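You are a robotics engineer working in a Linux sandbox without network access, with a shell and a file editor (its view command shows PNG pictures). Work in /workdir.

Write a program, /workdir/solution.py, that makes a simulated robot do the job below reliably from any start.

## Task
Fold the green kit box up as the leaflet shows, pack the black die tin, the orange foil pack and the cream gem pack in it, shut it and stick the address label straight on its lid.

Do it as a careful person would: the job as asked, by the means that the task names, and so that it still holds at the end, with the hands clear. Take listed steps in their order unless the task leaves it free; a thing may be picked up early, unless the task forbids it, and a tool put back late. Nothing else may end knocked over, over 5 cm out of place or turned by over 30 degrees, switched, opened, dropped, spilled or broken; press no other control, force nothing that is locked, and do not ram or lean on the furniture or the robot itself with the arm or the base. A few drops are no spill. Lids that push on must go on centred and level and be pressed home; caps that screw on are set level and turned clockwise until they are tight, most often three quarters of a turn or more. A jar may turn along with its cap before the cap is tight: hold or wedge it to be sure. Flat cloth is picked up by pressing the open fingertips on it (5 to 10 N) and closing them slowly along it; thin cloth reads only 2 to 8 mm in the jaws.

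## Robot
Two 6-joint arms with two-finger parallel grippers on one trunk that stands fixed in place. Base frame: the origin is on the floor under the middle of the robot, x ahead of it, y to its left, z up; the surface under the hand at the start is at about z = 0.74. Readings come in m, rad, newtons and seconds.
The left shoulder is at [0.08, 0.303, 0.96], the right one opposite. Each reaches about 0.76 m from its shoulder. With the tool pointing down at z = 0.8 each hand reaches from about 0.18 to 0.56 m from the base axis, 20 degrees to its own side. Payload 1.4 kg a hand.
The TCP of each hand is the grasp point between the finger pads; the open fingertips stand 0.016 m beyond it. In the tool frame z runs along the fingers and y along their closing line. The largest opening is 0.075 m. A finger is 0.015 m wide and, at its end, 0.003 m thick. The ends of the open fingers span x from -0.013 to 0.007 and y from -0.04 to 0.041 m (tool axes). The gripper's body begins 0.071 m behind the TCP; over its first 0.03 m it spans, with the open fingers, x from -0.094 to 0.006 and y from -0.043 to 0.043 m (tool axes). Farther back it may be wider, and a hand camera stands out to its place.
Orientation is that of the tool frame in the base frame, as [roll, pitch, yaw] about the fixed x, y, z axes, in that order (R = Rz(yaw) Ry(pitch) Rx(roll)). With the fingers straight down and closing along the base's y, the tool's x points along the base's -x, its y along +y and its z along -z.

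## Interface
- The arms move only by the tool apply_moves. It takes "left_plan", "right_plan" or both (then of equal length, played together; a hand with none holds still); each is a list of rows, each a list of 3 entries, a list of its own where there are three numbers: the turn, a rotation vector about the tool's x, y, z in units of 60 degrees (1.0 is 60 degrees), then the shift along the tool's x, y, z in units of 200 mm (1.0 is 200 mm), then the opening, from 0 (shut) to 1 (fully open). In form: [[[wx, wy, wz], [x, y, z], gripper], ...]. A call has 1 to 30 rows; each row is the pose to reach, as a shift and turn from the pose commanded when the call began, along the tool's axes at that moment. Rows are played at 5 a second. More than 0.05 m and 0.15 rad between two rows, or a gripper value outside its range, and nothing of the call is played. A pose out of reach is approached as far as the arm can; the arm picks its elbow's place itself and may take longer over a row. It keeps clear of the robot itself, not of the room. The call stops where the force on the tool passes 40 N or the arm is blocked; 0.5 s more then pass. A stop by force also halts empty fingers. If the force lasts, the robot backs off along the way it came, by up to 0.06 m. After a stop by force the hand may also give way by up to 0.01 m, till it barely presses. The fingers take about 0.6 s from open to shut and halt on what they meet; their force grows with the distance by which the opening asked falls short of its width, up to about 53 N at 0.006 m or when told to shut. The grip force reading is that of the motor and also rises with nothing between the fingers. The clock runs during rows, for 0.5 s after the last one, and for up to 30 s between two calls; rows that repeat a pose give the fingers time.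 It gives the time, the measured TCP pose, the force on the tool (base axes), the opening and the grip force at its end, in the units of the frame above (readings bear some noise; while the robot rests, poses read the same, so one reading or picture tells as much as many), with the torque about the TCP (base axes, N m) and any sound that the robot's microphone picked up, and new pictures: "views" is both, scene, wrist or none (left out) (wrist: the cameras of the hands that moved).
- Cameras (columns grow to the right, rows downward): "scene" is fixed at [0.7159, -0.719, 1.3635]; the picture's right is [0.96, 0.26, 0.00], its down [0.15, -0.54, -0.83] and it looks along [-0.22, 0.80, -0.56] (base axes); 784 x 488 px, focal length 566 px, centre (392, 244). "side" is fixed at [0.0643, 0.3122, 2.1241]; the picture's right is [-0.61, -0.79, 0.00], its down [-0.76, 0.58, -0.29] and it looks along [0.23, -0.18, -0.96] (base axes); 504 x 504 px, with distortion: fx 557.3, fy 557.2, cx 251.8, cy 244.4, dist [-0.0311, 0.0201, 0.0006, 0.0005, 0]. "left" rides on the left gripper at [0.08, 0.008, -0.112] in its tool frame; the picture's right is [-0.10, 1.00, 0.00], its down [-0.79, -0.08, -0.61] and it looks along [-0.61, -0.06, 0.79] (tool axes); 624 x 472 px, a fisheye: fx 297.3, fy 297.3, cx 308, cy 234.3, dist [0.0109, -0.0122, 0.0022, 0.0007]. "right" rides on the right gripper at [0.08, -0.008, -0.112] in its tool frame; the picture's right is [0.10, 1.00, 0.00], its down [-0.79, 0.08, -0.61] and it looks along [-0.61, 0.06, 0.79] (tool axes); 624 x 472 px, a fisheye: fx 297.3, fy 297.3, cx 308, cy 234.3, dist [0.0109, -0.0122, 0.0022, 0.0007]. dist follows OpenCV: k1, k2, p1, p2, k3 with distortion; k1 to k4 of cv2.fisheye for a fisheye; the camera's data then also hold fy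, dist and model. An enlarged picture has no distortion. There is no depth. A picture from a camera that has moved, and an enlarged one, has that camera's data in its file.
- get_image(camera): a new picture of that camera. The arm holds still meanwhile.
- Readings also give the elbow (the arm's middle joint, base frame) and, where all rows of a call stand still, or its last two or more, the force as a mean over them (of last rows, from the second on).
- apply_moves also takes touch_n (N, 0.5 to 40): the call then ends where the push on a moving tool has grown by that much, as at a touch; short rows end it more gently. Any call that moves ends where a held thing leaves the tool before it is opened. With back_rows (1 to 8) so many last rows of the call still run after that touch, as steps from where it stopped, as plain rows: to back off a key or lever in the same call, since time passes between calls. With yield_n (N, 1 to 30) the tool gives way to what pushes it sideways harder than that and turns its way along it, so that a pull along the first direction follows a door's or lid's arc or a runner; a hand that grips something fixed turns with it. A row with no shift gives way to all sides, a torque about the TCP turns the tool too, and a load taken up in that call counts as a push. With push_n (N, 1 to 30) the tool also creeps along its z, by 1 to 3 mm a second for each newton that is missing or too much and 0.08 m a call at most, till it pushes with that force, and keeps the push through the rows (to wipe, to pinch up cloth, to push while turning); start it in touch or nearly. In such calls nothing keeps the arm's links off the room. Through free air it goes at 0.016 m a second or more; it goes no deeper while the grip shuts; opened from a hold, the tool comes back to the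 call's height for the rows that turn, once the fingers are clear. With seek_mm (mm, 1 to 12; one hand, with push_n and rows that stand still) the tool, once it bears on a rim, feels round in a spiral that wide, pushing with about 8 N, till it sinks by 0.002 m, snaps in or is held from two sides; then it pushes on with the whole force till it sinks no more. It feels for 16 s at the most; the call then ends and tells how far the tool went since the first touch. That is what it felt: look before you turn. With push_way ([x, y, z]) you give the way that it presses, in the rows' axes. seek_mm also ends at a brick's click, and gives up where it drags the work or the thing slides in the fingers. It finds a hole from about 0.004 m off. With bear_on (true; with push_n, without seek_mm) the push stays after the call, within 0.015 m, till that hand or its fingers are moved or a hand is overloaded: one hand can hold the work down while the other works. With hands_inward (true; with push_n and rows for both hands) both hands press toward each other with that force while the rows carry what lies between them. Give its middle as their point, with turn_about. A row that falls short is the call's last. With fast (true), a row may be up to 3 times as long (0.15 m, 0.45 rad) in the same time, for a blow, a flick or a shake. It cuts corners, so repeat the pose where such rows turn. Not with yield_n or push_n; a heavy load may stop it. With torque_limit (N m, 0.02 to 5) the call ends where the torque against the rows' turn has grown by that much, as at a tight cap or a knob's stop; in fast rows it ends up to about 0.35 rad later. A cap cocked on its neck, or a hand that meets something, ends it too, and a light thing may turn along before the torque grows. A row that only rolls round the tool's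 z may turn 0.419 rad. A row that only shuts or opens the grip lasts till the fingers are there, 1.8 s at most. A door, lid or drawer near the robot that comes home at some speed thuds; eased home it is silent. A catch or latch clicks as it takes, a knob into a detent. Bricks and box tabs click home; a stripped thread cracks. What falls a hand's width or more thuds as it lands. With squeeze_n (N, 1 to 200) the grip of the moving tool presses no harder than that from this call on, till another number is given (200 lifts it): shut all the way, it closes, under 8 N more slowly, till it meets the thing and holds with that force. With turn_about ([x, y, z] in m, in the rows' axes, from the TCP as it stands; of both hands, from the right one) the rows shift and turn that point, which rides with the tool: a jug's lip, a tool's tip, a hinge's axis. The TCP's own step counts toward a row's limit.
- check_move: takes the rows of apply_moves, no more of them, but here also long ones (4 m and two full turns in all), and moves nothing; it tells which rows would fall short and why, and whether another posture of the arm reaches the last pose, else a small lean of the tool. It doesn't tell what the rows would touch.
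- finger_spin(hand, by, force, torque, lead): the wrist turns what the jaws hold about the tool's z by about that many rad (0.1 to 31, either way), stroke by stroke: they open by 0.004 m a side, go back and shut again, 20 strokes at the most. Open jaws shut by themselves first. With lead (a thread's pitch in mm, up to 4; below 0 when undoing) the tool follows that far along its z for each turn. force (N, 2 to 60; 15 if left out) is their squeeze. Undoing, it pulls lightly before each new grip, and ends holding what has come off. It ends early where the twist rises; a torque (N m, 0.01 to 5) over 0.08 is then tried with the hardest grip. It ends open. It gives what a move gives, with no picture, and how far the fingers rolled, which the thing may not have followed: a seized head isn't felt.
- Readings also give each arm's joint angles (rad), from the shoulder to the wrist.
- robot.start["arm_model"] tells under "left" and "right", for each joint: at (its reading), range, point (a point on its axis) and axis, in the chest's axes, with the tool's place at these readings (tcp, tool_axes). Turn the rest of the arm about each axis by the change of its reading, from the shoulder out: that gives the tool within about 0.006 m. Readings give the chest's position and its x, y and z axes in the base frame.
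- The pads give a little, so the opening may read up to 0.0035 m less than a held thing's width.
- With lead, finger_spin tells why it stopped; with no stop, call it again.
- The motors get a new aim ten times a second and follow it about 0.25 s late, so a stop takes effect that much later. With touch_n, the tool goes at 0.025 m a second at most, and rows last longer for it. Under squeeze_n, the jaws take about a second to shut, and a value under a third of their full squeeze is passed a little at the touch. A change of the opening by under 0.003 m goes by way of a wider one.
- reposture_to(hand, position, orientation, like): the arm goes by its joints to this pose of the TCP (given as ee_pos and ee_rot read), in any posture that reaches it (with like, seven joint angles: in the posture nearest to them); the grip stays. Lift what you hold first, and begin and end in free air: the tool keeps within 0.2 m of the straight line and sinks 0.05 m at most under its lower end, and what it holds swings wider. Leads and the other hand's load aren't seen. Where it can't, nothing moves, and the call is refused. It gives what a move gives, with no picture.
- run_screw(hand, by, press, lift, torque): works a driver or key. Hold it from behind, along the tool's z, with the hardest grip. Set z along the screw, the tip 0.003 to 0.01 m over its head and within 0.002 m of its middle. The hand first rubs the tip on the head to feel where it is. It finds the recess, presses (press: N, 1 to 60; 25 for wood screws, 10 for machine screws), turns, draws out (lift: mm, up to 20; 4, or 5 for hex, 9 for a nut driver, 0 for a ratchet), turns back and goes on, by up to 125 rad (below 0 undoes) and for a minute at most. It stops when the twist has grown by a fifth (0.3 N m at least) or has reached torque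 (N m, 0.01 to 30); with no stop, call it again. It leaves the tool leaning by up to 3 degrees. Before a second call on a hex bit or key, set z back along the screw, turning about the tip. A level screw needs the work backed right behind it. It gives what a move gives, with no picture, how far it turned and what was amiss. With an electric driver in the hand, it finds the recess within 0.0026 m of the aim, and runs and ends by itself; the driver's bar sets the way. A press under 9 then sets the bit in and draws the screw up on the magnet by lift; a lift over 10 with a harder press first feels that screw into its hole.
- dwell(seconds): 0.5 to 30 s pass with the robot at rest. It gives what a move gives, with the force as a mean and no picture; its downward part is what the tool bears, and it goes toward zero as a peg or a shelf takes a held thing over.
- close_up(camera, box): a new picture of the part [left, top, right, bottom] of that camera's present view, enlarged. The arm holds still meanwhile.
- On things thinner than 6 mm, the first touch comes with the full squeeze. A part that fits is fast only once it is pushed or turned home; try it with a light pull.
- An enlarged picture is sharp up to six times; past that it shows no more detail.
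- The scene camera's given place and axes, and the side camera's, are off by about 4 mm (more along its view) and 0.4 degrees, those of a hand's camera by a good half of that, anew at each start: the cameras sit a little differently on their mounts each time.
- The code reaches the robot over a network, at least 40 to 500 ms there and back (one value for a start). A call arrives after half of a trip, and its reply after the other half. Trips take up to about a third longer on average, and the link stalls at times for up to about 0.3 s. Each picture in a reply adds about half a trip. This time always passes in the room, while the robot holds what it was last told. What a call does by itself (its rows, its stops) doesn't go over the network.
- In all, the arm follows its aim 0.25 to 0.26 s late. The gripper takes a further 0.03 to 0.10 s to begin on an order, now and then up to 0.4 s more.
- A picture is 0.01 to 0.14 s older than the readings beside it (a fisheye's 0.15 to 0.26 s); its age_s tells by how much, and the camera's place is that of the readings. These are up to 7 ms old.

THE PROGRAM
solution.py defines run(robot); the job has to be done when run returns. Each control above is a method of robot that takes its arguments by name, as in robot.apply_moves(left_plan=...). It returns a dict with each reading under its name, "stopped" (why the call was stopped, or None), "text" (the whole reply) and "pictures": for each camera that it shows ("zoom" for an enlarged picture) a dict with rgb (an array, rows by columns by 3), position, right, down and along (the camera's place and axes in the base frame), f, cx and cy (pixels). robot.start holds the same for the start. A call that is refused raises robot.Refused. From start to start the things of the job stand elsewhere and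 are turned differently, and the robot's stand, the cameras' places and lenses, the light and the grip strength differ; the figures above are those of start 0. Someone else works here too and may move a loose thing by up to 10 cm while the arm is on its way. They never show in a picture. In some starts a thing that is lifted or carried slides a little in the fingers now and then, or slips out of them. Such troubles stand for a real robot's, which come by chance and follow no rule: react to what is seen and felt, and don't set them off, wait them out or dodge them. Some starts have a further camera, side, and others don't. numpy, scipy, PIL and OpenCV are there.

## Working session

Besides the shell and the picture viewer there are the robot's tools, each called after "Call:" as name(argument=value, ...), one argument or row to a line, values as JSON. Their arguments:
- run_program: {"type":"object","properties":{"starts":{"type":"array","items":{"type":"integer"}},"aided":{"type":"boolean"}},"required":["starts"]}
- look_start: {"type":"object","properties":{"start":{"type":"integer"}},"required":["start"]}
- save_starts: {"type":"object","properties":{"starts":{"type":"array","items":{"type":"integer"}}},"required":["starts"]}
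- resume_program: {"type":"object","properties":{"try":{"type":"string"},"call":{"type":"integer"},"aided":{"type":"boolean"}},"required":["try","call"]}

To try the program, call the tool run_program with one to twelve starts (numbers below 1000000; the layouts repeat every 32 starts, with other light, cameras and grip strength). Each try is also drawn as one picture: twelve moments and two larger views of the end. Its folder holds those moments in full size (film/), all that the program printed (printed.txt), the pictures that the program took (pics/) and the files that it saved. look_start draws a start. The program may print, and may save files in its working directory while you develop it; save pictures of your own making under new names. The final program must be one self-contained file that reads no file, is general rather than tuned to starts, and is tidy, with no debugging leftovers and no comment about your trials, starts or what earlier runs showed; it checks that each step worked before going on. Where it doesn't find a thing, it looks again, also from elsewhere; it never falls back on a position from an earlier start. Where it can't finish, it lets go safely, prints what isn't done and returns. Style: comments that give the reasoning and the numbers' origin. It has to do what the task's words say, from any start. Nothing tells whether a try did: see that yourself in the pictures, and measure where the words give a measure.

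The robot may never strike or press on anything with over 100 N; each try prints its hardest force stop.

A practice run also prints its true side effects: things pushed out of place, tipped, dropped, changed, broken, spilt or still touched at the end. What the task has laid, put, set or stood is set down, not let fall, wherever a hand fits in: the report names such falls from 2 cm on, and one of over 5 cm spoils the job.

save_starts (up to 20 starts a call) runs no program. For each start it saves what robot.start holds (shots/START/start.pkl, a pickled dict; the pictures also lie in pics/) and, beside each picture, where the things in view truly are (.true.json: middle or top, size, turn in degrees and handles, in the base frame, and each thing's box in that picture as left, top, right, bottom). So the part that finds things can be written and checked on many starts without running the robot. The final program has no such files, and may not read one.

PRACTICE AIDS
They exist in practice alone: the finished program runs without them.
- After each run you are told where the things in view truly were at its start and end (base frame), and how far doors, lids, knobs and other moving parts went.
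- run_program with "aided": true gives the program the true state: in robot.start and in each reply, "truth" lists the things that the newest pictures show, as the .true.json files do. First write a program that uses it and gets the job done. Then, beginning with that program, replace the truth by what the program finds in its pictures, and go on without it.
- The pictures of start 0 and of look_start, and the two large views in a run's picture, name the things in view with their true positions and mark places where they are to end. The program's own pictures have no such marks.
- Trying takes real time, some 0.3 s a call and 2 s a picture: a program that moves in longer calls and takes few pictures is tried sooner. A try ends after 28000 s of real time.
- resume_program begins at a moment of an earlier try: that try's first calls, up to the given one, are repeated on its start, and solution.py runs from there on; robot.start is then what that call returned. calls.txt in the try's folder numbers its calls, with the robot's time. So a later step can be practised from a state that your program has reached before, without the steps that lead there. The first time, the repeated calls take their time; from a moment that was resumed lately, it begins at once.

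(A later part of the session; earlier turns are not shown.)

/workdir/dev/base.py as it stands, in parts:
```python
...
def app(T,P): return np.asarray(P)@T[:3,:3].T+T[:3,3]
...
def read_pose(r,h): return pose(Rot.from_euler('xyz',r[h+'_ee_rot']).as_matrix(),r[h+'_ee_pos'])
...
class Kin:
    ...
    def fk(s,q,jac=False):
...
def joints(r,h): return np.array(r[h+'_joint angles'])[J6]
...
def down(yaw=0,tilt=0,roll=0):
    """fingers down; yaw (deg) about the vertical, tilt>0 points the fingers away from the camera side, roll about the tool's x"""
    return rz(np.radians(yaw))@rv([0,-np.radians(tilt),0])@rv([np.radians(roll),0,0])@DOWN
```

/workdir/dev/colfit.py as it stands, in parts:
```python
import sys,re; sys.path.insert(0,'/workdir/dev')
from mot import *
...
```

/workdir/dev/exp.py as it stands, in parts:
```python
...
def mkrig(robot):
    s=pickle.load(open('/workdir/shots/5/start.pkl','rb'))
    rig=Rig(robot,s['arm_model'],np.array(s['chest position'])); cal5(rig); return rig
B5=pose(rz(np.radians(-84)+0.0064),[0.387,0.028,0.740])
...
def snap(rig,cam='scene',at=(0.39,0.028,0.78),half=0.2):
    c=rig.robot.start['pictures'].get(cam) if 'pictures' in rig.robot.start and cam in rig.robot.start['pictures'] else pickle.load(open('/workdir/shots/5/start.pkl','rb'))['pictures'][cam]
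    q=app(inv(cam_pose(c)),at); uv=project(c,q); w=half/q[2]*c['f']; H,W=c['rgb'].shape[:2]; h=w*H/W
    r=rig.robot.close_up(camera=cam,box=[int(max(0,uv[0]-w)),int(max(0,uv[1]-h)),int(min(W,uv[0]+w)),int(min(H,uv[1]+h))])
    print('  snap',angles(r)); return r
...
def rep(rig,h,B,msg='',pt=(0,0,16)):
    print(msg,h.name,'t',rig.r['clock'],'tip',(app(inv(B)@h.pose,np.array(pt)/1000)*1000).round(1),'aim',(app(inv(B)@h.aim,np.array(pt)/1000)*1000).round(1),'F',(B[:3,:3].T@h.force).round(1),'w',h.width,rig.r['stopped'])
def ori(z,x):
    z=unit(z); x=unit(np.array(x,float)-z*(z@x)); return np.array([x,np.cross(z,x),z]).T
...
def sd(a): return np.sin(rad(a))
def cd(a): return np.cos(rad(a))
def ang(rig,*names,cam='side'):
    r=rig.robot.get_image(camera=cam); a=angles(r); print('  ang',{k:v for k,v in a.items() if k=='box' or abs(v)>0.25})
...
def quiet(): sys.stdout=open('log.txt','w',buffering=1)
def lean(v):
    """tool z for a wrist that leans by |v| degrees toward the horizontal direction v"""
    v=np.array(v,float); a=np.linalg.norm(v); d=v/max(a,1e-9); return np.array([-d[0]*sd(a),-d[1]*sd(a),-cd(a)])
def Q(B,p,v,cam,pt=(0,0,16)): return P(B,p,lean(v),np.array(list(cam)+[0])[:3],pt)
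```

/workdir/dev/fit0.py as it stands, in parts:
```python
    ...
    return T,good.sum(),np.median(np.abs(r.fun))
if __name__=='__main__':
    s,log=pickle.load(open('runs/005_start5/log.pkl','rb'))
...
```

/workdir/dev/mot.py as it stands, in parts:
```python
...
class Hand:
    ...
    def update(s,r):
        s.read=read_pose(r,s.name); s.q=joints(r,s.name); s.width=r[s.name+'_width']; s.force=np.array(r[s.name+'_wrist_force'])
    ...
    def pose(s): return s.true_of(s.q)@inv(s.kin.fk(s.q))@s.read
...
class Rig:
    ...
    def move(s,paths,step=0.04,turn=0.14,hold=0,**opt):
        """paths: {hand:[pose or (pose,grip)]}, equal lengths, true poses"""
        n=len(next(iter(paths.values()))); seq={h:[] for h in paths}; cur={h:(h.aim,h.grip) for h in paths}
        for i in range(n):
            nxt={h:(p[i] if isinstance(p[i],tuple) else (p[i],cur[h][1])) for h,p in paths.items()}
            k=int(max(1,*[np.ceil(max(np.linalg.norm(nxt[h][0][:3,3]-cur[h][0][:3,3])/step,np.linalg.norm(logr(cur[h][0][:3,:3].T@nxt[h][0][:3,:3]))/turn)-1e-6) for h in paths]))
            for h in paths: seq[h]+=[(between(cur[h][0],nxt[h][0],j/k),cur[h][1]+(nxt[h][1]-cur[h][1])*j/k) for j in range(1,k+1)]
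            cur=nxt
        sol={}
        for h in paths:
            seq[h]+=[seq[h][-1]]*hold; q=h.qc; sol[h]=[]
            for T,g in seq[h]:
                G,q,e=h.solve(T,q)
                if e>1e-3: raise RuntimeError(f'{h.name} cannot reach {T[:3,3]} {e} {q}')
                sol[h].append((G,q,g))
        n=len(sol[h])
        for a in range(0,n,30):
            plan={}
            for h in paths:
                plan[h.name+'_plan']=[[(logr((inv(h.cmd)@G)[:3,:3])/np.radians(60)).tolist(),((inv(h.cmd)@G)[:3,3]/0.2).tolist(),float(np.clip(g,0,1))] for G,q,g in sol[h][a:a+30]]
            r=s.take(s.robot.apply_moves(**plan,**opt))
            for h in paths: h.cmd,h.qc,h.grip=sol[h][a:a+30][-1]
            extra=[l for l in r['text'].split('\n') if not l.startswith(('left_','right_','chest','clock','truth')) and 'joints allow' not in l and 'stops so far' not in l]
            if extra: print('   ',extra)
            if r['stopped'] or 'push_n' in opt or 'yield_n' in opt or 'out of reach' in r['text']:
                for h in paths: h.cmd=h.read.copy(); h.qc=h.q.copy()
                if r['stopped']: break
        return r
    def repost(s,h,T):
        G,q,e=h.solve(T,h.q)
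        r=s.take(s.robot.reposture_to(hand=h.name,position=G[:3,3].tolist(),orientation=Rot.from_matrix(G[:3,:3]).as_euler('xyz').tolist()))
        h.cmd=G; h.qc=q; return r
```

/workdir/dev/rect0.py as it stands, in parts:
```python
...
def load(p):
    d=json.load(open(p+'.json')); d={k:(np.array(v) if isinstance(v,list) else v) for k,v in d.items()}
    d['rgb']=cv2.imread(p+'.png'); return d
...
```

```bash
cd /workdir
cat >> dev/mot.py <<'E'
_T=np.array([[-12,61,22,13],[-23,93,-4,10],[-1,64,-48,12],[-61,54,-49,9],[-97,31,-87,15],[-18,37,-100,11],[-43,11,-116,9],[-53,12,-188,58],[20,18,-113,8],[23,2,-167,12],[136,13,-126,0],[90,0,-126,15],[0,0,0,15],[0,30,-20,15]])/1000
_T=np.vstack([_T,_T*[1,-1,1,1]])
def balls(k,q):
    F,J,P=k.fk(q,True); w=[P[2]+(P[3]-P[2])*u for u in (.7,.85,1)]+[(P[3]+app(F,[-.044,0,-.166]))/2]
    return np.vstack([app(F,_T[:,:3]),w]),np.r_[_T[:,3],.045,.07,.068,.043]
def gap(kl,ql,kr,qr):
    a,r=balls(kl,ql); b,_=balls(kr,qr)
    return (np.linalg.norm(a[:,None]-b,axis=-1)-r[:,None]-r).min()
E
python - <<'E'
import re
s=open('dev/mot.py').read()
s=s.replace("        n=len(sol[h])\n","""        n=len(sol[h]); qs=[[x[1] for x in sol[k]] if k in sol else [k.qc]*n for k in s.hands]
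        g=min(gap(s.L.kin,a,s.R.kin,b) for a,b in zip(*qs))
        if g<0.012: print('    gap',round(g*1000))
""")
open('dev/mot.py','w').write(s)
E
cat > solution.py <<'E'
import sys
sys.path.insert(0,'/workdir/dev')
from exp import *
def run(robot):
    quiet()
    rig=mkrig(robot); L,R=rig.L,rig.R; B=B5
    hold=lambda z: Q(B,(15,62,z),(35,0),(1,0),(6.5,0,16))
    rig.repost(R,hold(120))
    def at(th,r,l=12,dz=0,side=0,w=75):
        return (Q(B,(-45,-61.5-r*cd(th),r*sd(th)+dz),(-side,-l),(-1,0),(0,-w/2-1,16)),w/75)
    print(at(0,85)[0][:3,:3].T@B[:3,1])
    rig.repost(L,at(0,80,dz=120,l=0)[0])
    rig.move({R:[hold(15)],L:[at(0,80,dz=12)]})
    rig.move({R:[hold(-8)],L:[at(0,77,dz=-1.5)]},step=0.004); rep(rig,R,B,pt=(6.5,0,16)); pt=(0,-38.5,16); rep(rig,L,B,pt=pt)
    rig.move({L:[at(0,54,dz=-1.5)]},step=0.005); rep(rig,L,B,pt=pt); ang(rig,cam='left')
    for ts in ((5,10),(15,20,25),(30,35,40,45),(50,55,60)):
        rig.move({L:[at(t,54+t/8,side=max(0,t-25)/2) for t in ts]}); rep(rig,L,B,pt=pt); ang(rig,cam='left')
    rig.move({L:[at(70,55,side=20),at(80,50,side=25),at(90,45,side=25)]+[at(t,45,side=25,w=50) for t in range(100,170,10)]}); rep(rig,L,B); ang(rig,cam='left')
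    rig.move({L:[at(170,45,dz=0,side=25,w=50)]},step=0.004); rep(rig,L,B); ang(rig,cam='left')
    rig.move({L:[at(t,48,side=25) for t in range(160,60,-10)]+[at(70,120,side=25)]}); ang(rig,cam='left'); snap(rig)
E
```

```text
(no output)
```

Call:
run_program(
  starts=[5],
  aided=true,
)

```text
start 5: the program ran to its end; ended at 28 s after 21 calls; force stops 3, the hardest at 40 N; side effects: kit box is still touched; picture: runs/019_start5/film.png
truly, at the start (base frame, m): green kit box middle [0.387, 0.028, 0.741], turned -84.0 degrees; black die tin middle [0.506, 0.355, 0.757], turned -84.0 degrees; green kit box inside top [0.391, 0.028, 0.743], turned -84.0 degrees; orange foil pack middle [0.411, 0.351, 0.758], turned -87.0 degrees; cream gem pack middle [0.321, 0.347, 0.757], turned -91.0 degrees; address label middle [0.447, -0.397, 0.815], turned -86.0 degrees; label feeder middle [0.485, -0.394, 0.777], turned -86.0 degrees; green kit box left inner wall middle [0.365, 0.235, 0.741], turned to 0.0 degrees (shut 90.0, open 0.0); green kit box left wall top middle [0.369, 0.198, 0.741], turned to 0.0 degrees (shut 90.0, open 0.0); green kit box left outer wall middle [0.373, 0.16, 0.741], turned to 0.0 degrees (shut 90.0, open 0.0); green kit box left front ear middle [0.28, 0.14, 0.741], turned to -0.0 degrees (shut 90.0, open 0.0); kit goods board middle [0.411, 0.351, 0.744], turned -87.0 degrees; green kit box left back ear middle [0.469, 0.16, 0.741], turned to 0.0 degrees (shut 90.0, open 0.0); green kit box right inner wall middle [0.409, -0.179, 0.741], turned to 0.0 degrees (shut 90.0, open 0.0); green kit box front wall middle [0.292, 0.018, 0.741], turned to 0.0 degrees (shut 90.0, open 0.0); green kit box right wall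 top middle [0.405, -0.142, 0.741], turned to 0.0 degrees (shut 90.0, open 0.0)
truly, at the end (base frame, m): green kit box middle [0.404, 0.022, 0.741], turned -85.0 degrees; black die tin middle [0.506, 0.356, 0.757], turned -84.0 degrees; green kit box inside top [0.408, 0.023, 0.743], turned -85.0 degrees; orange foil pack middle [0.411, 0.351, 0.758], turned -87.0 degrees; cream gem pack middle [0.321, 0.347, 0.757], turned -91.0 degrees; address label middle [0.447, -0.397, 0.815], turned -86.0 degrees; green kit box back wall middle [0.499, 0.031, 0.741], turned to 0.0 degrees (shut 90.0, open 0.0); green kit box left outer wall middle [0.391, 0.155, 0.742], turned to 0.4 degrees (shut 90.0, open 0.0); green kit box right back ear middle [0.509, -0.091, 0.742], turned to 0.3 degrees (shut 90.0, open 0.0); green kit box front wall middle [0.308, 0.013, 0.742], turned to 0.6 degrees (shut 90.0, open 0.0); green kit box left front ear middle [0.298, 0.135, 0.742], turned to 0.1 degrees (shut 90.0, open 0.0); green kit box lid middle [0.593, 0.04, 0.742], turned to 0.0 degrees (shut 90.0, open 0.0); green kit box left wall top middle [0.388, 0.192, 0.742], turned to -0.1 degrees (shut 90.0, open 0.0); green kit box right outer wall middle [0.416, -0.11, 0.742], turned to 0.1 degrees (shut 90.0, open 0.0); green kit box right lid wing middle [0.604, -0.072, 0.742], turned to 0.1 degrees (shut 90.0, open 0.0); green kit box left back ear middle [0.486, 0.153, 0.742], turned to 0.1 degrees (shut 90.0, open 0.0)
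truly, parts that move: green kit box left inner wall turns from 90 (shut) to 0 (open) degrees: 0 at the start, 0 to 0 on the way, 0 at the end; green kit box left wall top turns from 90 (shut) to 0 (open) degrees: 0 at the start, -0.1 to 0 on the way, -0.1 at the end; green kit box left outer wall turns from 90 (shut) to 0 (open) degrees: 0 at the start, 0 to 0.4 on the way, 0.4 at the end; green kit box left front ear turns from 90 (shut) to 0 (open) degrees: -0 at the start, -0 to 0.1 on the way, 0.1 at the end; green kit box left back ear turns from 90 (shut) to 0 (open) degrees: 0 at the start, 0 to 0.1 on the way, 0.1 at the end; green kit box right inner wall turns from 90 (shut) to 0 (open) degrees: 0 at the start, 0 to 0 on the way, 0 at the end; green kit box front wall turns from 90 (shut) to 0 (open) degrees: 0 at the start, 0 to 4.4 on the way, 0.6 at the end; green kit box right wall top turns from 90 (shut) to 0 (open) degrees: 0 at the start, 0 to 0 on the way, -0 at the end
```

```bash
cd /workdir; d=$(ls -d runs/*|tail -1); cat $d/log.txt
```

```text
[0.     0.9781 0.2079]
    gap 2
    gap 5
 right t 7.0 tip [14.6 61.8  0.8] aim [15. 62. -8.] F [ 3.8 -0.8 12.2] w 0.075 None
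 left t 7.0 tip [ -45.8 -141.     0.6] aim [ -45.  -138.5   -1.5] F [-3.3 -1.8  4.8] w 0.075 None
    gap 4
 left t 9.0 tip [ -47.6 -131.5    0.4] aim [ -45.  -115.5   -1.5] F [-0.7 -6.3  6.9] w 0.075 None
  ang {'box': ([0.387, 0.028, 0.741], -84.0, 0)}
    gap 4
 left t 11.1 tip [ -48.2 -129.5    7.1] aim [ -45.  -115.9    9.6] F [-0.3 -2.7 -2.8] w 0.075 None
  ang {'box': ([0.388, 0.029, 0.741], -84.0, 0), 'front wall': 4.4}
    gap -8
 left t 13.3 tip [ -44.1 -115.7   22.5] aim [ -45.  -113.3   24.1] F [ 0.6 -0.2 -1.8] w 0.075 None
  ang {'box': ([0.388, 0.029, 0.741], -84.0, 0), 'front wall': 0.8}
    gap -9
 left t 15.8 tip [ -46.3 -103.3   42.1] aim [ -45.  -103.7   42.2] F [ 2.9  1.4 -1.8] w 0.075 None
  ang {'box': ([0.388, 0.029, 0.741], -84.0, 0), 'front wall': 0.8}
    gap -2
 left t 18.0 tip [-45.9 -92.3  51.8] aim [-45.  -92.2  53.3] F [ 3.   2.4 -0.9] w 0.075 None
  ang {'box': ([0.388, 0.029, 0.741], -84.0, 0), 'front wall': 0.8}
    gap -17
    ['stopped in row 8 (left hand): the force on the tool passed its limit at 40 N (the readings are from after the stop) (hand on the other arm); the commanded pose is now the measured one']
 left t 21.3 tip [-47.1 -21.6  47.1] aim [-47.  -21.3  47. ] F [-1.2 -2.5  1.9] w 0.0492 stopped in row 8 (left hand): the force on the tool passed its limit at 40 N (the readings are from after the stop) (hand on the other arm); the commanded pose is now the measured one
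  ang {'box': ([0.391, 0.028, 0.741], -85.0, 0), 'front wall': 0.7}
    gap -13
    ['stopped in row 6 (left hand): the force on the tool passed its limit at 40 N (the readings are from after the stop) (hand on the other arm); the commanded pose is now the measured one']
 left t 24.2 tip [-43.6 -11.6  42.6] aim [-43.4 -11.5  42.9] F [-5.6 -5.5  9.5] w 0.0527 stopped in row 6 (left hand): the force on the tool passed its limit at 40 N (the readings are from after the stop) (hand on the other arm); the commanded pose is now the measured one
  ang {'box': ([0.397, 0.025, 0.741], -85.0, 0), 'front wall': 0.7}
    gap -14
    ['stopped in row 2 (left hand): the force on the tool passed its limit at 40 N (the readings are from after the stop) (hand on the other arm); the commanded pose is now the measured one']
  ang {'box': ([0.404, 0.022, 0.741], -85.0, 0), 'left outer wall': 0.4, 'right back ear': 0.3, 'front wall': 0.6}
  snap {'box': ([0.404, 0.022, 0.741], -85.0, 0), 'back wall': 0.0, 'left outer wall': 0.4, 'right back ear': 0.3, 'front wall': 0.6, 'left front ear': 0.1, 'lid': 0.0, 'left wall top': -0.1, 'right outer wall': 0.1, 'right lid wing': 0.1, 'left back ear': 0.1}
```

```bash
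cd /workdir
cat >> dev/exp.py <<'E'
class Dry:
    """stand-in robot that goes exactly where it is told"""
    Refused=Exception
    def __init__(s):
        s.start=pickle.load(open('/workdir/shots/5/start.pkl','rb')); s.r=dict(s.start); s.r.update(text='',stopped=None,truth=[])
        s.k={h:Kin(s.start['arm_model'][h],np.array(s.start['chest position'])) for h in ('left','right')}
    def put(s,h,T,g=None):
        q,e=s.k[h].ik(T,joints(s.r,h),100); j=np.zeros(7); j[J6]=q
        if e>1e-3: print('   DRY unreachable',h,T[:3,3],e,q)
        s.r[h+'_joint angles']=j; s.r[h+'_ee_pos']=T[:3,3]; s.r[h+'_ee_rot']=Rot.from_matrix(T[:3,:3]).as_euler('xyz')
        if g is not None: s.r[h+'_width']=g*0.075
    def apply_moves(s,**k):
        for h in ('left','right'):
            T=read_pose(s.r,h)
            for w,p,g in k.get(h+'_plan',[]): s.put(h,T@pose(rv(np.array(w)*np.radians(60)),np.array(p)*0.2),g)
        return dict(s.r)
    def reposture_to(s,hand,position,orientation,**k): s.put(hand,pose(Rot.from_euler('xyz',orientation).as_matrix(),position)); return dict(s.r)
    def get_image(s,**k): return dict(s.r)
    close_up=dwell=get_image
def hold(B,s,p,l=42): return (Q(B,p,(s*l,0),(0,-1),(0,0,16)),0)
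class Panel:
    def __init__(s,B,hinge,out,length,cam,side=(0,0)): s.B=B; s.hinge=np.array(hinge,float); s.out=np.array(out,float); s.n=length; s.cam=cam; s.side=np.array(side,float)
    def at(s,th,r,l=12,dz=0,side=0,w=32):
        v=s.out*l+s.side*side; sg=np.sign(ori(lean(v),np.r_[s.cam,0])[:2,1]@s.out); s.pt=(0,sg*(w/2+1),16)
        return (Q(s.B,np.r_[s.hinge+s.out*r*cd(th),r*sd(th)+dz],v,s.cam,s.pt),w/75)
def flick(rig,h,p,l=10,inter=18,top=30,dth=15,gap=8):
    rig.move({h:[p.at(0,p.n+gap,l,12)]})
    rig.move({h:[p.at(0,p.n+gap,l,-2)]},step=0.005)
    rig.move({h:[p.at(0,p.n-inter,l,-2)]},step=0.007); rep(rig,h,p.B,pt=p.pt)
    rig.move({h:[p.at(t,p.n-inter,l,(inter)*sd(t)) for t in np.arange(dth,top+1,dth)]+[p.at(top,p.n+20,l),p.at(top,p.n+20,l,10)]},step=0.05); ang(rig,cam=h.name)
E
cat > solution.py <<'E'
import sys
sys.path.insert(0,'/workdir/dev')
from exp import *
def run(robot):
    if not isinstance(robot,Dry): quiet()
    rig=mkrig(robot); L,R=rig.L,rig.R; B=B5
    F=Panel(B,(-45,-61.5),(0,-1),69.4,(-1,0),(-1,0))
    rig.repost(R,hold(B,1,(40,35,120))[0]); rig.repost(L,F.at(0,80,0,120)[0])
    rig.move({R:[hold(B,1,(40,35,15))],L:[F.at(0,80,dz=20)]})
    rig.move({R:[hold(B,1,(40,35,-8))]},step=0.004); rep(rig,R,B)
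    for i in range(2): flick(rig,L,F)
    rig.move({L:[F.at(0,80,12,12)]}); rig.move({L:[F.at(0,80,12,-1),F.at(0,56,12,-1)]},step=0.007)
    rig.move({L:[F.at(t,56,dz=10*sd(t),side=max(0,t-25)/2) for t in (12,24,36,48,60)]+[F.at(75,55,side=20),F.at(90,48,side=25)]+[F.at(t,45,side=25) for t in range(105,166,15)]}); rep(rig,L,B,pt=F.pt); ang(rig,cam='left')
    rig.move({L:[F.at(175,45,side=25)]},step=0.004); rep(rig,L,B,pt=F.pt); ang(rig,cam='left')
    rig.move({L:[F.at(t,48,side=25) for t in range(160,60,-15)]+[F.at(70,120,side=25)]}); ang(rig,cam='left')
    rig.move({R:[hold(B,1,(40,35,120)),(Q(B,(200,60,120),(10,0),(0,-1)),0.4)]})
    rig.move({L:[(Q(B,(-60,0,120),(-20,0),(0,-1)),0),hold(B,-1,(0,95,60)),hold(B,-1,(0,95,15))]}); rig.move({L:[hold(B,-1,(0,95,-8))]},step=0.004); rep(rig,L,B)
    E=Panel(B,(95,92),(1,0),57.4,(0,-1))
    for i in range(2): flick(rig,R,E,l=10,top=45)
    rig.move({L:[hold(B,-1,(0,95,30)),hold(B,-1,(60,20,30)),hold(B,-1,(60,20,15))],R:[E.at(0,100,10,80),(Q(B,(230,0,60),(10,0),(0,-1)),0.4),(Q(B,(230,0,50),(10,0),(0,-1)),0.4)]}); rig.move({L:[hold(B,-1,(60,20,-8))]},step=0.004); rep(rig,L,B)
    W=Panel(B,(172,0),(1,0),69.2,(0,-1))
    for i in range(3): flick(rig,R,W,top=45,inter=15)
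    snap(rig)
if __name__=='__main__': run(Dry())
E
python solution.py | grep -v ang
```

```text
    ['']
    ['']
 right t 0.0 tip [40. 35. -8.] aim [40. 35. -8.] F [0.5 0.9 0.6] w 0.0 None
    ['']
    ['']
    ['']
 left t 0.0 tip [ -45.  -112.9   -2. ] aim [ -45.  -112.9   -2. ] F [ 0.3 -0.7 -0.3] w 0.032 None
    ['']
    ['']
    ['']
    ['']
 left t 0.0 tip [ -45.  -112.9   -2. ] aim [ -45.  -112.9   -2. ] F [ 0.3 -0.7 -0.3] w 0.032 None
    ['']
    ['']
    ['']
    gap -7
    ['']
 left t 0.0 tip [-45.  -18.   11.6] aim [-45.  -18.   11.6] F [ 0.3 -0.7 -0.3] w 0.032 None
    gap -9
    ['']
 left t 0.0 tip [-45.  -16.7   3.9] aim [-45.  -16.7   3.9] F [ 0.3 -0.7 -0.3] w 0.032 None
    gap -5
    ['']
    ['']
    ['']
    ['']
 left t 0.0 tip [-0. 95. -8.] aim [-0. 95. -8.] F [ 0.3 -0.7 -0.3] w 0.0 None
    gap -9
    ['']
    gap -9
    ['']
    gap -8
    ['']
 right t 0.0 tip [134.4  92.   -2. ] aim [134.4  92.   -2. ] F [0.5 0.9 0.6] w 0.032 None
    gap -19
    ['']
    gap -8
    ['']
    gap -9
    ['']
    gap -8
    ['']
 right t 0.0 tip [134.4  92.   -2. ] aim [134.4  92.   -2. ] F [0.5 0.9 0.6] w 0.032 None
    gap -19
    ['']
    gap 2
    ['']
    gap 5
    ['']
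 left t 0.0 tip [60. 20. -8.] aim [60. 20. -8.] F [ 0.3 -0.7 -0.3] w 0.0 None
    gap 11
    ['']
    gap 6
    ['']
    gap -15
    ['']
 right t 0.0 tip [226.2  -0.   -2. ] aim [226.2  -0.   -2. ] F [0.5 0.9 0.6] w 0.032 None
    gap -5
    ['']
    gap 2
    ['']
    gap 6
    ['']
    gap -15
    ['']
 right t 0.0 tip [226.2  -0.   -2. ] aim [226.2  -0.   -2. ] F [0.5 0.9 0.6] w 0.032 None
    gap -5
    ['']
    gap 2
    ['']
    gap 6
    ['']
    gap -15
    ['']
 right t 0.0 tip [226.2  -0.   -2. ] aim [226.2  -0.   -2. ] F [0.5 0.9 0.6] w 0.032 None
    gap -5
    ['']
  snap {}
```

```bash
cd /workdir; python - <<'E'
s=open('dev/mot.py').read()
s=s.replace("    return (np.linalg.norm(a[:,None]-b,axis=-1)-r[:,None]-r).min()","    d=np.linalg.norm(a[:,None]-b,axis=-1)-r[:,None]-r; i,j=np.unravel_index(d.argmin(),d.shape); n=len(_T)\n    return d.min(),[int(k%(n//2)) if k<n else 'w%d'%(k-n) for k in (i,j)]")
s=s.replace("if g<0.012: print('    gap',round(g*1000))","if g[0]<0.012: print('    gap',round(g[0]*1000),g[1])")
s=s.replace("if extra: print","if any(extra): print")
open('dev/mot.py','w').write(s)
E
python solution.py | grep -v ang
```

```text
 right t 0.0 tip [40. 35. -8.] aim [40. 35. -8.] F [0.5 0.9 0.6] w 0.0 None
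 left t 0.0 tip [ -45.  -112.9   -2. ] aim [ -45.  -112.9   -2. ] F [ 0.3 -0.7 -0.3] w 0.032 None
 left t 0.0 tip [ -45.  -112.9   -2. ] aim [ -45.  -112.9   -2. ] F [ 0.3 -0.7 -0.3] w 0.032 None
    gap -7 [0, 0]
 left t 0.0 tip [-45.  -18.   11.6] aim [-45.  -18.   11.6] F [ 0.3 -0.7 -0.3] w 0.032 None
    gap -9 [0, 0]
 left t 0.0 tip [-45.  -16.7   3.9] aim [-45.  -16.7   3.9] F [ 0.3 -0.7 -0.3] w 0.032 None
    gap -5 [0, 1]
 left t 0.0 tip [-0. 95. -8.] aim [-0. 95. -8.] F [ 0.3 -0.7 -0.3] w 0.0 None
    gap -9 [1, 1]
    gap -9 [0, 1]
    gap -8 [0, 1]
 right t 0.0 tip [134.4  92.   -2. ] aim [134.4  92.   -2. ] F [0.5 0.9 0.6] w 0.032 None
    gap -19 [0, 0]
    gap -8 [1, 1]
    gap -9 [0, 1]
    gap -8 [0, 1]
 right t 0.0 tip [134.4  92.   -2. ] aim [134.4  92.   -2. ] F [0.5 0.9 0.6] w 0.032 None
    gap -19 [0, 0]
    gap 2 [1, 1]
    gap 5 [1, 1]
 left t 0.0 tip [60. 20. -8.] aim [60. 20. -8.] F [ 0.3 -0.7 -0.3] w 0.0 None
    gap 11 [0, 1]
    gap 6 [0, 1]
    gap -15 [0, 1]
 right t 0.0 tip [226.2  -0.   -2. ] aim [226.2  -0.   -2. ] F [0.5 0.9 0.6] w 0.032 None
    gap -5 [1, 1]
    gap 2 [1, 1]
    gap 6 [0, 1]
    gap -15 [0, 1]
 right t 0.0 tip [226.2  -0.   -2. ] aim [226.2  -0.   -2. ] F [0.5 0.9 0.6] w 0.032 None
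    gap -5 [1, 1]
    gap 2 [1, 1]
    gap 6 [0, 1]
    gap -15 [0, 1]
 right t 0.0 tip [226.2  -0.   -2. ] aim [226.2  -0.   -2. ] F [0.5 0.9 0.6] w 0.032 None
    gap -5 [1, 1]
  snap {}
```

```bash
cd /workdir; python - <<'E'
s=open('dev/mot.py').read()
s=s.replace("def balls(k,q):\n","def balls(k,q,g):\n    T=_T.copy(); f=np.abs(T[:,1])>0.05; T[f,1]-=np.sign(T[f,1])*(1-g)*0.0375\n")
s=s.replace("app(F,_T[:,:3]),w]","app(F,T[:,:3]),w]").replace("def gap(kl,ql,kr,qr):","def gap(kl,ql,kr,qr):").replace("balls(kl,ql); b,_=balls(kr,qr)","balls(kl,*ql); b,_=balls(kr,*qr)")
s=s.replace("qs=[[x[1] for x in sol[k]] if k in sol else [k.qc]*n","qs=[[x[1:] for x in sol[k]] if k in sol else [(k.qc,k.grip)]*n")
open('dev/mot.py','w').write(s)
E
python solution.py | grep gap
```

```text
    gap 2 [1, 1]
    gap -3 [1, 1]
    gap 2 [1, 1]
    gap -3 [1, 1]
```

Call:
run_program(
  starts=[5],
  aided=true,
)

```text
start 5: the program ran to its end; ended at 88 s after 53 calls; force stops 0; side effects: kit box is still touched; picture: runs/020_start5/film.png
truly, at the start (base frame, m): green kit box middle [0.387, 0.028, 0.741], turned -84.0 degrees; black die tin middle [0.506, 0.355, 0.757], turned -84.0 degrees; green kit box inside top [0.391, 0.028, 0.743], turned -84.0 degrees; orange foil pack middle [0.411, 0.351, 0.758], turned -87.0 degrees; cream gem pack middle [0.321, 0.347, 0.757], turned -91.0 degrees; address label middle [0.447, -0.397, 0.815], turned -86.0 degrees; label feeder middle [0.485, -0.394, 0.777], turned -86.0 degrees; green kit box left inner wall middle [0.365, 0.235, 0.741], turned to 0.0 degrees (shut 90.0, open 0.0); green kit box left wall top middle [0.369, 0.198, 0.741], turned to 0.0 degrees (shut 90.0, open 0.0); green kit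 box left outer wall middle [0.373, 0.16, 0.741], turned to 0.0 degrees (shut 90.0, open 0.0); green kit box left front ear middle [0.28, 0.14, 0.741], turned to -0.0 degrees (shut 90.0, open 0.0); kit goods board middle [0.411, 0.351, 0.744], turned -87.0 degrees; green kit box left back ear middle [0.469, 0.16, 0.741], turned to 0.0 degrees (shut 90.0, open 0.0); green kit box right inner wall middle [0.409, -0.179, 0.741], turned to 0.0 degrees (shut 90.0, open 0.0); green kit box front wall middle [0.292, 0.018, 0.741], turned to 0.0 degrees (shut 90.0, open 0.0); green kit box right wall top middle [0.405, -0.142, 0.741], turned to 0.0 degrees (shut 90.0, open 0.0)
truly, at the end (base frame, m): green kit box middle [0.392, 0.021, 0.741], turned -85.0 degrees; black die tin middle [0.506, 0.357, 0.757], turned -83.0 degrees; green kit box inside top [0.396, 0.022, 0.743], turned -85.0 degrees; orange foil pack middle [0.411, 0.352, 0.758], turned -87.0 degrees; cream gem pack middle [0.321, 0.348, 0.757], turned -91.0 degrees; address label middle [0.447, -0.397, 0.815], turned -86.0 degrees; green kit box right inner wall middle [0.409, -0.186, 0.742], turned to -0.7 degrees (shut 90.0, open 0.0); green kit box right outer wall middle [0.403, -0.111, 0.742], turned to 0.7 degrees (shut 90.0, open 0.0); green kit box back wall middle [0.488, 0.03, 0.741], turned to 0.0 degrees (shut 90.0, open 0.0); green kit box right wall top middle [0.406, -0.149, 0.742], turned to -0.7 degrees (shut 90.0, open 0.0); green kit box right back ear middle [0.496, -0.092, 0.749], turned to 16.0 degrees (shut 90.0, open 0.0); green kit box front wall middle [0.296, 0.013, 0.742], turned to 0.1 degrees (shut 90.0, open 0.0); green kit box right front ear middle [0.308, -0.109, 0.742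], turned to -0.0 degrees (shut 90.0, open 0.0); green kit box lid middle [0.582, 0.038, 0.742], turned to -0.0 degrees (shut 90.0, open 0.0); green kit box left outer wall middle [0.38, 0.154, 0.742], turned to 0.1 degrees (shut 90.0, open 0.0); green kit box right lid wing middle [0.591, -0.075, 0.742], turned to 0.0 degrees (shut 90.0, open 0.0)
truly, parts that move: green kit box left inner wall turns from 90 (shut) to 0 (open) degrees: 0 at the start, 0 to 0 on the way, 0 at the end; green kit box left wall top turns from 90 (shut) to 0 (open) degrees: 0 at the start, -0.1 to 0 on the way, -0.1 at the end; green kit box left outer wall turns from 90 (shut) to 0 (open) degrees: 0 at the start, 0 to 0.1 on the way, 0.1 at the end; green kit box left front ear turns from 90 (shut) to 0 (open) degrees: -0 at the start, -0 to -0 on the way, 0 at the end; green kit box left back ear turns from 90 (shut) to 0 (open) degrees: 0 at the start, 0 to 0 on the way, 0 at the end; green kit box right inner wall turns from 90 (shut) to 0 (open) degrees: 0 at the start, -0.8 to 0 on the way, -0.7 at the end; green kit box front wall turns from 90 (shut) to 0 (open) degrees: 0 at the start, 0 to 0.1 on the way, 0.1 at the end; green kit box right wall top turns from 90 (shut) to 0 (open) degrees: 0 at the start, -0.9 to 0 on the way, -0.7 at the end
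```

```bash
cd /workdir; d=$(ls -d runs/*|tail -1); cat $d/log.txt
```

```text
 right t 6.9 tip [36.7 34.   2.5] aim [40. 35. -8.] F [ 4.1 -3.6  9.9] w 0.0 None
 left t 11.4 tip [ -46.6 -132.     0.3] aim [ -45.  -112.9   -2. ] F [-1.2 -6.2  7.9] w 0.0324 None
  ang {'box': ([0.389, 0.03, 0.741], -85.0, 0)}
 left t 18.5 tip [ -47.1 -132.2    0.2] aim [ -45.  -112.9   -2. ] F [-2.  -7.3  8.9] w 0.0327 None
  ang {'box': ([0.39, 0.03, 0.741], -85.0, 0)}
 left t 28.1 tip [-46.6 -19.1  13. ] aim [-45.  -18.   11.6] F [-2.  -2.5  2.2] w 0.032 None
  ang {'box': ([0.39, 0.03, 0.741], -85.0, 0)}
 left t 30.1 tip [-46.9 -17.6   5.9] aim [-45.  -16.7   3.9] F [-3.8 -3.6  7.7] w 0.0322 None
  ang {'box': ([0.39, 0.03, 0.741], -85.0, 0)}
  ang {'box': ([0.39, 0.03, 0.741], -85.0, 0)}
 left t 43.8 tip [ 4.2 93.6  3.7] aim [-0. 95. -8.] F [-3.9 -2.8  8.8] w 0.0 None
    gap 2 [1, 1]
 right t 49.5 tip [153.   91.8  -0.5] aim [134.4  92.   -2. ] F [ 8.4 -7.1  3.9] w 0.0329 None
    gap -3 [1, 1]
  ang {'box': ([0.39, 0.024, 0.741], -85.0, 0), 'right back ear': 6.2}
    gap 2 [1, 1]
 right t 56.9 tip [152.4  91.3   0.8] aim [134.4  92.   -2. ] F [ 8.4 -5.6  5.4] w 0.0329 None
    gap -3 [1, 1]
  ang {'box': ([0.39, 0.024, 0.741], -85.0, 0), 'right back ear': 16.0}
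 left t 63.9 tip [64.8 17.8  3.6] aim [60. 20. -8.] F [-3.8 -2.   9.5] w 0.0 None
 right t 69.0 tip [244.   -0.8  -0.1] aim [226.2  -0.   -2. ] F [ 8.7 -4.8  0.7] w 0.0329 None
  ang {'box': ([0.391, 0.021, 0.741], -85.0, 0), 'right inner wall': -0.7, 'right outer wall': 0.8, 'right wall top': -0.8, 'right back ear': 16.0}
 right t 76.5 tip [244.   -0.9  -0.7] aim [226.2  -0.   -2. ] F [ 8.2 -1.7  3. ] w 0.0331 None
  ang {'box': ([0.392, 0.022, 0.741], -85.0, 0), 'right inner wall': -0.8, 'right outer wall': 0.9, 'right wall top': -0.9, 'right back ear': 16.0}
 right t 83.9 tip [244.   -1.3  -0.5] aim [226.2  -0.   -2. ] F [ 6.8 -4.6  2.4] w 0.0331 None
  ang {'box': ([0.392, 0.021, 0.741], -85.0, 0), 'right inner wall': -0.7, 'right outer wall': 0.7, 'right wall top': -0.7, 'right back ear': 16.0}
  snap {'box': ([0.392, 0.021, 0.741], -85.0, 0), 'right inner wall': -0.7, 'right outer wall': 0.7, 'back wall': 0.0, 'right wall top': -0.7, 'right back ear': 16.0, 'front wall': 0.1, 'right front ear': -0.0, 'lid': -0.0, 'left outer wall': 0.1, 'right lid wing': 0.0}
```

```bash
cd /workdir; cat > solution.py <<'E'
import sys
sys.path.insert(0,'/workdir/dev')
from exp import *
def run(robot):
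    if not isinstance(robot,Dry): quiet()
    rig=mkrig(robot); L,R=rig.L,rig.R; B=B5; log=[]
    def mv(h,T,**k):
        r=rig.move({h:[T]},**k); log.append((h.name,h.qc.copy(),h.q.copy(),h.force,np.array(r[h.name+'_ft_torque']),r['stopped']))
    for h,s in ((R,1),(L,-1)):
        for x,y,l,cam in ((s*40,-160,(s*40,0),(0,-1)),(s*120,-160,(0,-15),(s,0)),(s*200,130,(s*10,-25),(0,-1))):
            f=lambda dx,dy,z: (Q(B,(x+dx,y+dy,z),l,cam),0)
            if s<0 and y>0: x=-180;y=170
            rig.repost(h,f(0,0,120)[0]); mv(h,f(0,0,60)); mv(h,f(0,0,15)); 
            for z in (5,2,0,-2,-5,-9,-13): mv(h,f(0,0,z),step=0.004)
            for d in ((10,0),(-10,0),(0,0),(0,10),(0,-10),(0,0)): mv(h,f(*d,-13),step=0.006)
            mv(h,f(0,0,15)); mv(h,f(10,0,15)); mv(h,f(0,0,15)); mv(h,f(0,10,15)); mv(h,f(0,0,120))
        rig.repost(h,pose(down(0,10),[0.33,-s*0.35,0.93]))
    pickle.dump(log,open('stiff.pkl','wb'))
if __name__=='__main__': run(Dry())
E
python solution.py; rm stiff.pkl
```

```text
(no output)
```

Call:
run_program(
  starts=[5],
  aided=true,
)

```text
start 5: the program ran to its end; ended at 170 s after 128 calls; force stops 5, the hardest at 54 N; side effects: none; picture: runs/021_start5/film.png
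truly, at the start (base frame, m): green kit box middle [0.387, 0.028, 0.741], turned -84.0 degrees; black die tin middle [0.506, 0.355, 0.757], turned -84.0 degrees; green kit box inside top [0.391, 0.028, 0.743], turned -84.0 degrees; orange foil pack middle [0.411, 0.351, 0.758], turned -87.0 degrees; cream gem pack middle [0.321, 0.347, 0.757], turned -91.0 degrees; address label middle [0.447, -0.397, 0.815], turned -86.0 degrees; label feeder middle [0.485, -0.394, 0.777], turned -86.0 degrees; green kit box left inner wall middle [0.365, 0.235, 0.741], turned to 0.0 degrees (shut 90.0, open 0.0); green kit box left wall top middle [0.369, 0.198, 0.741], turned to 0.0 degrees (shut 90.0, open 0.0); green kit box left outer wall middle [0.373, 0.16, 0.741], turned to 0.0 degrees (shut 90.0, open 0.0); green kit box left front ear middle [0.28, 0.14, 0.741], turned to -0.0 degrees (shut 90.0, open 0.0); kit goods board middle [0.411, 0.351, 0.744], turned -87.0 degrees; green kit box left back ear middle [0.469, 0.16, 0.741], turned to 0.0 degrees (shut 90.0, open 0.0); green kit box right inner wall middle [0.409, -0.179, 0.741], turned to 0.0 degrees (shut 90.0, open 0.0); green kit box front wall middle [0.292, 0.018, 0.741], turned to 0.0 degrees (shut 90.0, open 0.0); green kit box right wall top middle [0.405, -0.142, 0.741], turned to 0.0 degrees (shut 90.0, open 0.0)
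truly, at the end (base frame, m): green kit box middle [0.387, 0.028, 0.741], turned -84.0 degrees; black die tin middle [0.506, 0.355, 0.757], turned -84.0 degrees; green kit box inside top [0.391, 0.028, 0.743], turned -84.0 degrees; orange foil pack middle [0.411, 0.351, 0.758], turned -87.0 degrees; cream gem pack middle [0.321, 0.347, 0.757], turned -91.0 degrees; address label middle [0.447, -0.397, 0.815], turned -86.0 degrees; kit goods board middle [0.411, 0.351, 0.744], turned -87.0 degrees; green kit box left inner wall middle [0.365, 0.235, 0.741], turned to 0.0 degrees (shut 90.0, open 0.0); label feeder middle [0.485, -0.394, 0.777], turned -86.0 degrees; green kit box left wall top middle [0.369, 0.198, 0.741], turned to 0.0 degrees (shut 90.0, open 0.0); green kit box right inner wall middle [0.409, -0.179, 0.741], turned to 0.0 degrees (shut 90.0, open 0.0); green kit box left outer wall middle [0.373, 0.16, 0.741], turned to 0.0 degrees (shut 90.0, open 0.0); green kit box left front ear middle [0.28, 0.14, 0.741], turned to -0.0 degrees (shut 90.0, open 0.0); green kit box right wall top middle [0.405, -0.142, 0.741], turned to 0.0 degrees (shut 90.0, open 0.0); green kit box left back ear middle [0.469, 0.16, 0.741], turned to 0.0 degrees (shut 90.0, open 0.0); green kit box right front ear middle [0.306, -0.104, 0.741], turned to -0.0 degrees (shut 90.0, open 0.0)
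truly, parts that move: green kit box left inner wall turns from 90 (shut) to 0 (open) degrees: 0 at the start, 0 to 0 on the way, 0 at the end; green kit box left wall top turns from 90 (shut) to 0 (open) degrees: 0 at the start, 0 to 0 on the way, 0 at the end; green kit box left outer wall turns from 90 (shut) to 0 (open) degrees: 0 at the start, 0 to 0 on the way, 0 at the end; green kit box left front ear turns from 90 (shut) to 0 (open) degrees: -0 at the start, -0 to -0 on the way, -0 at the end; green kit box left back ear turns from 90 (shut) to 0 (open) degrees: 0 at the start, 0 to 0 on the way, 0 at the end; green kit box right inner wall turns from 90 (shut) to 0 (open) degrees: 0 at the start, 0 to 0 on the way, 0 at the end; green kit box front wall turns from 90 (shut) to 0 (open) degrees: 0 at the start, 0 to 0 on the way, 0 at the end; green kit box right wall top turns from 90 (shut) to 0 (open) degrees: 0 at the start, 0 to 0 on the way, 0 at the end
```

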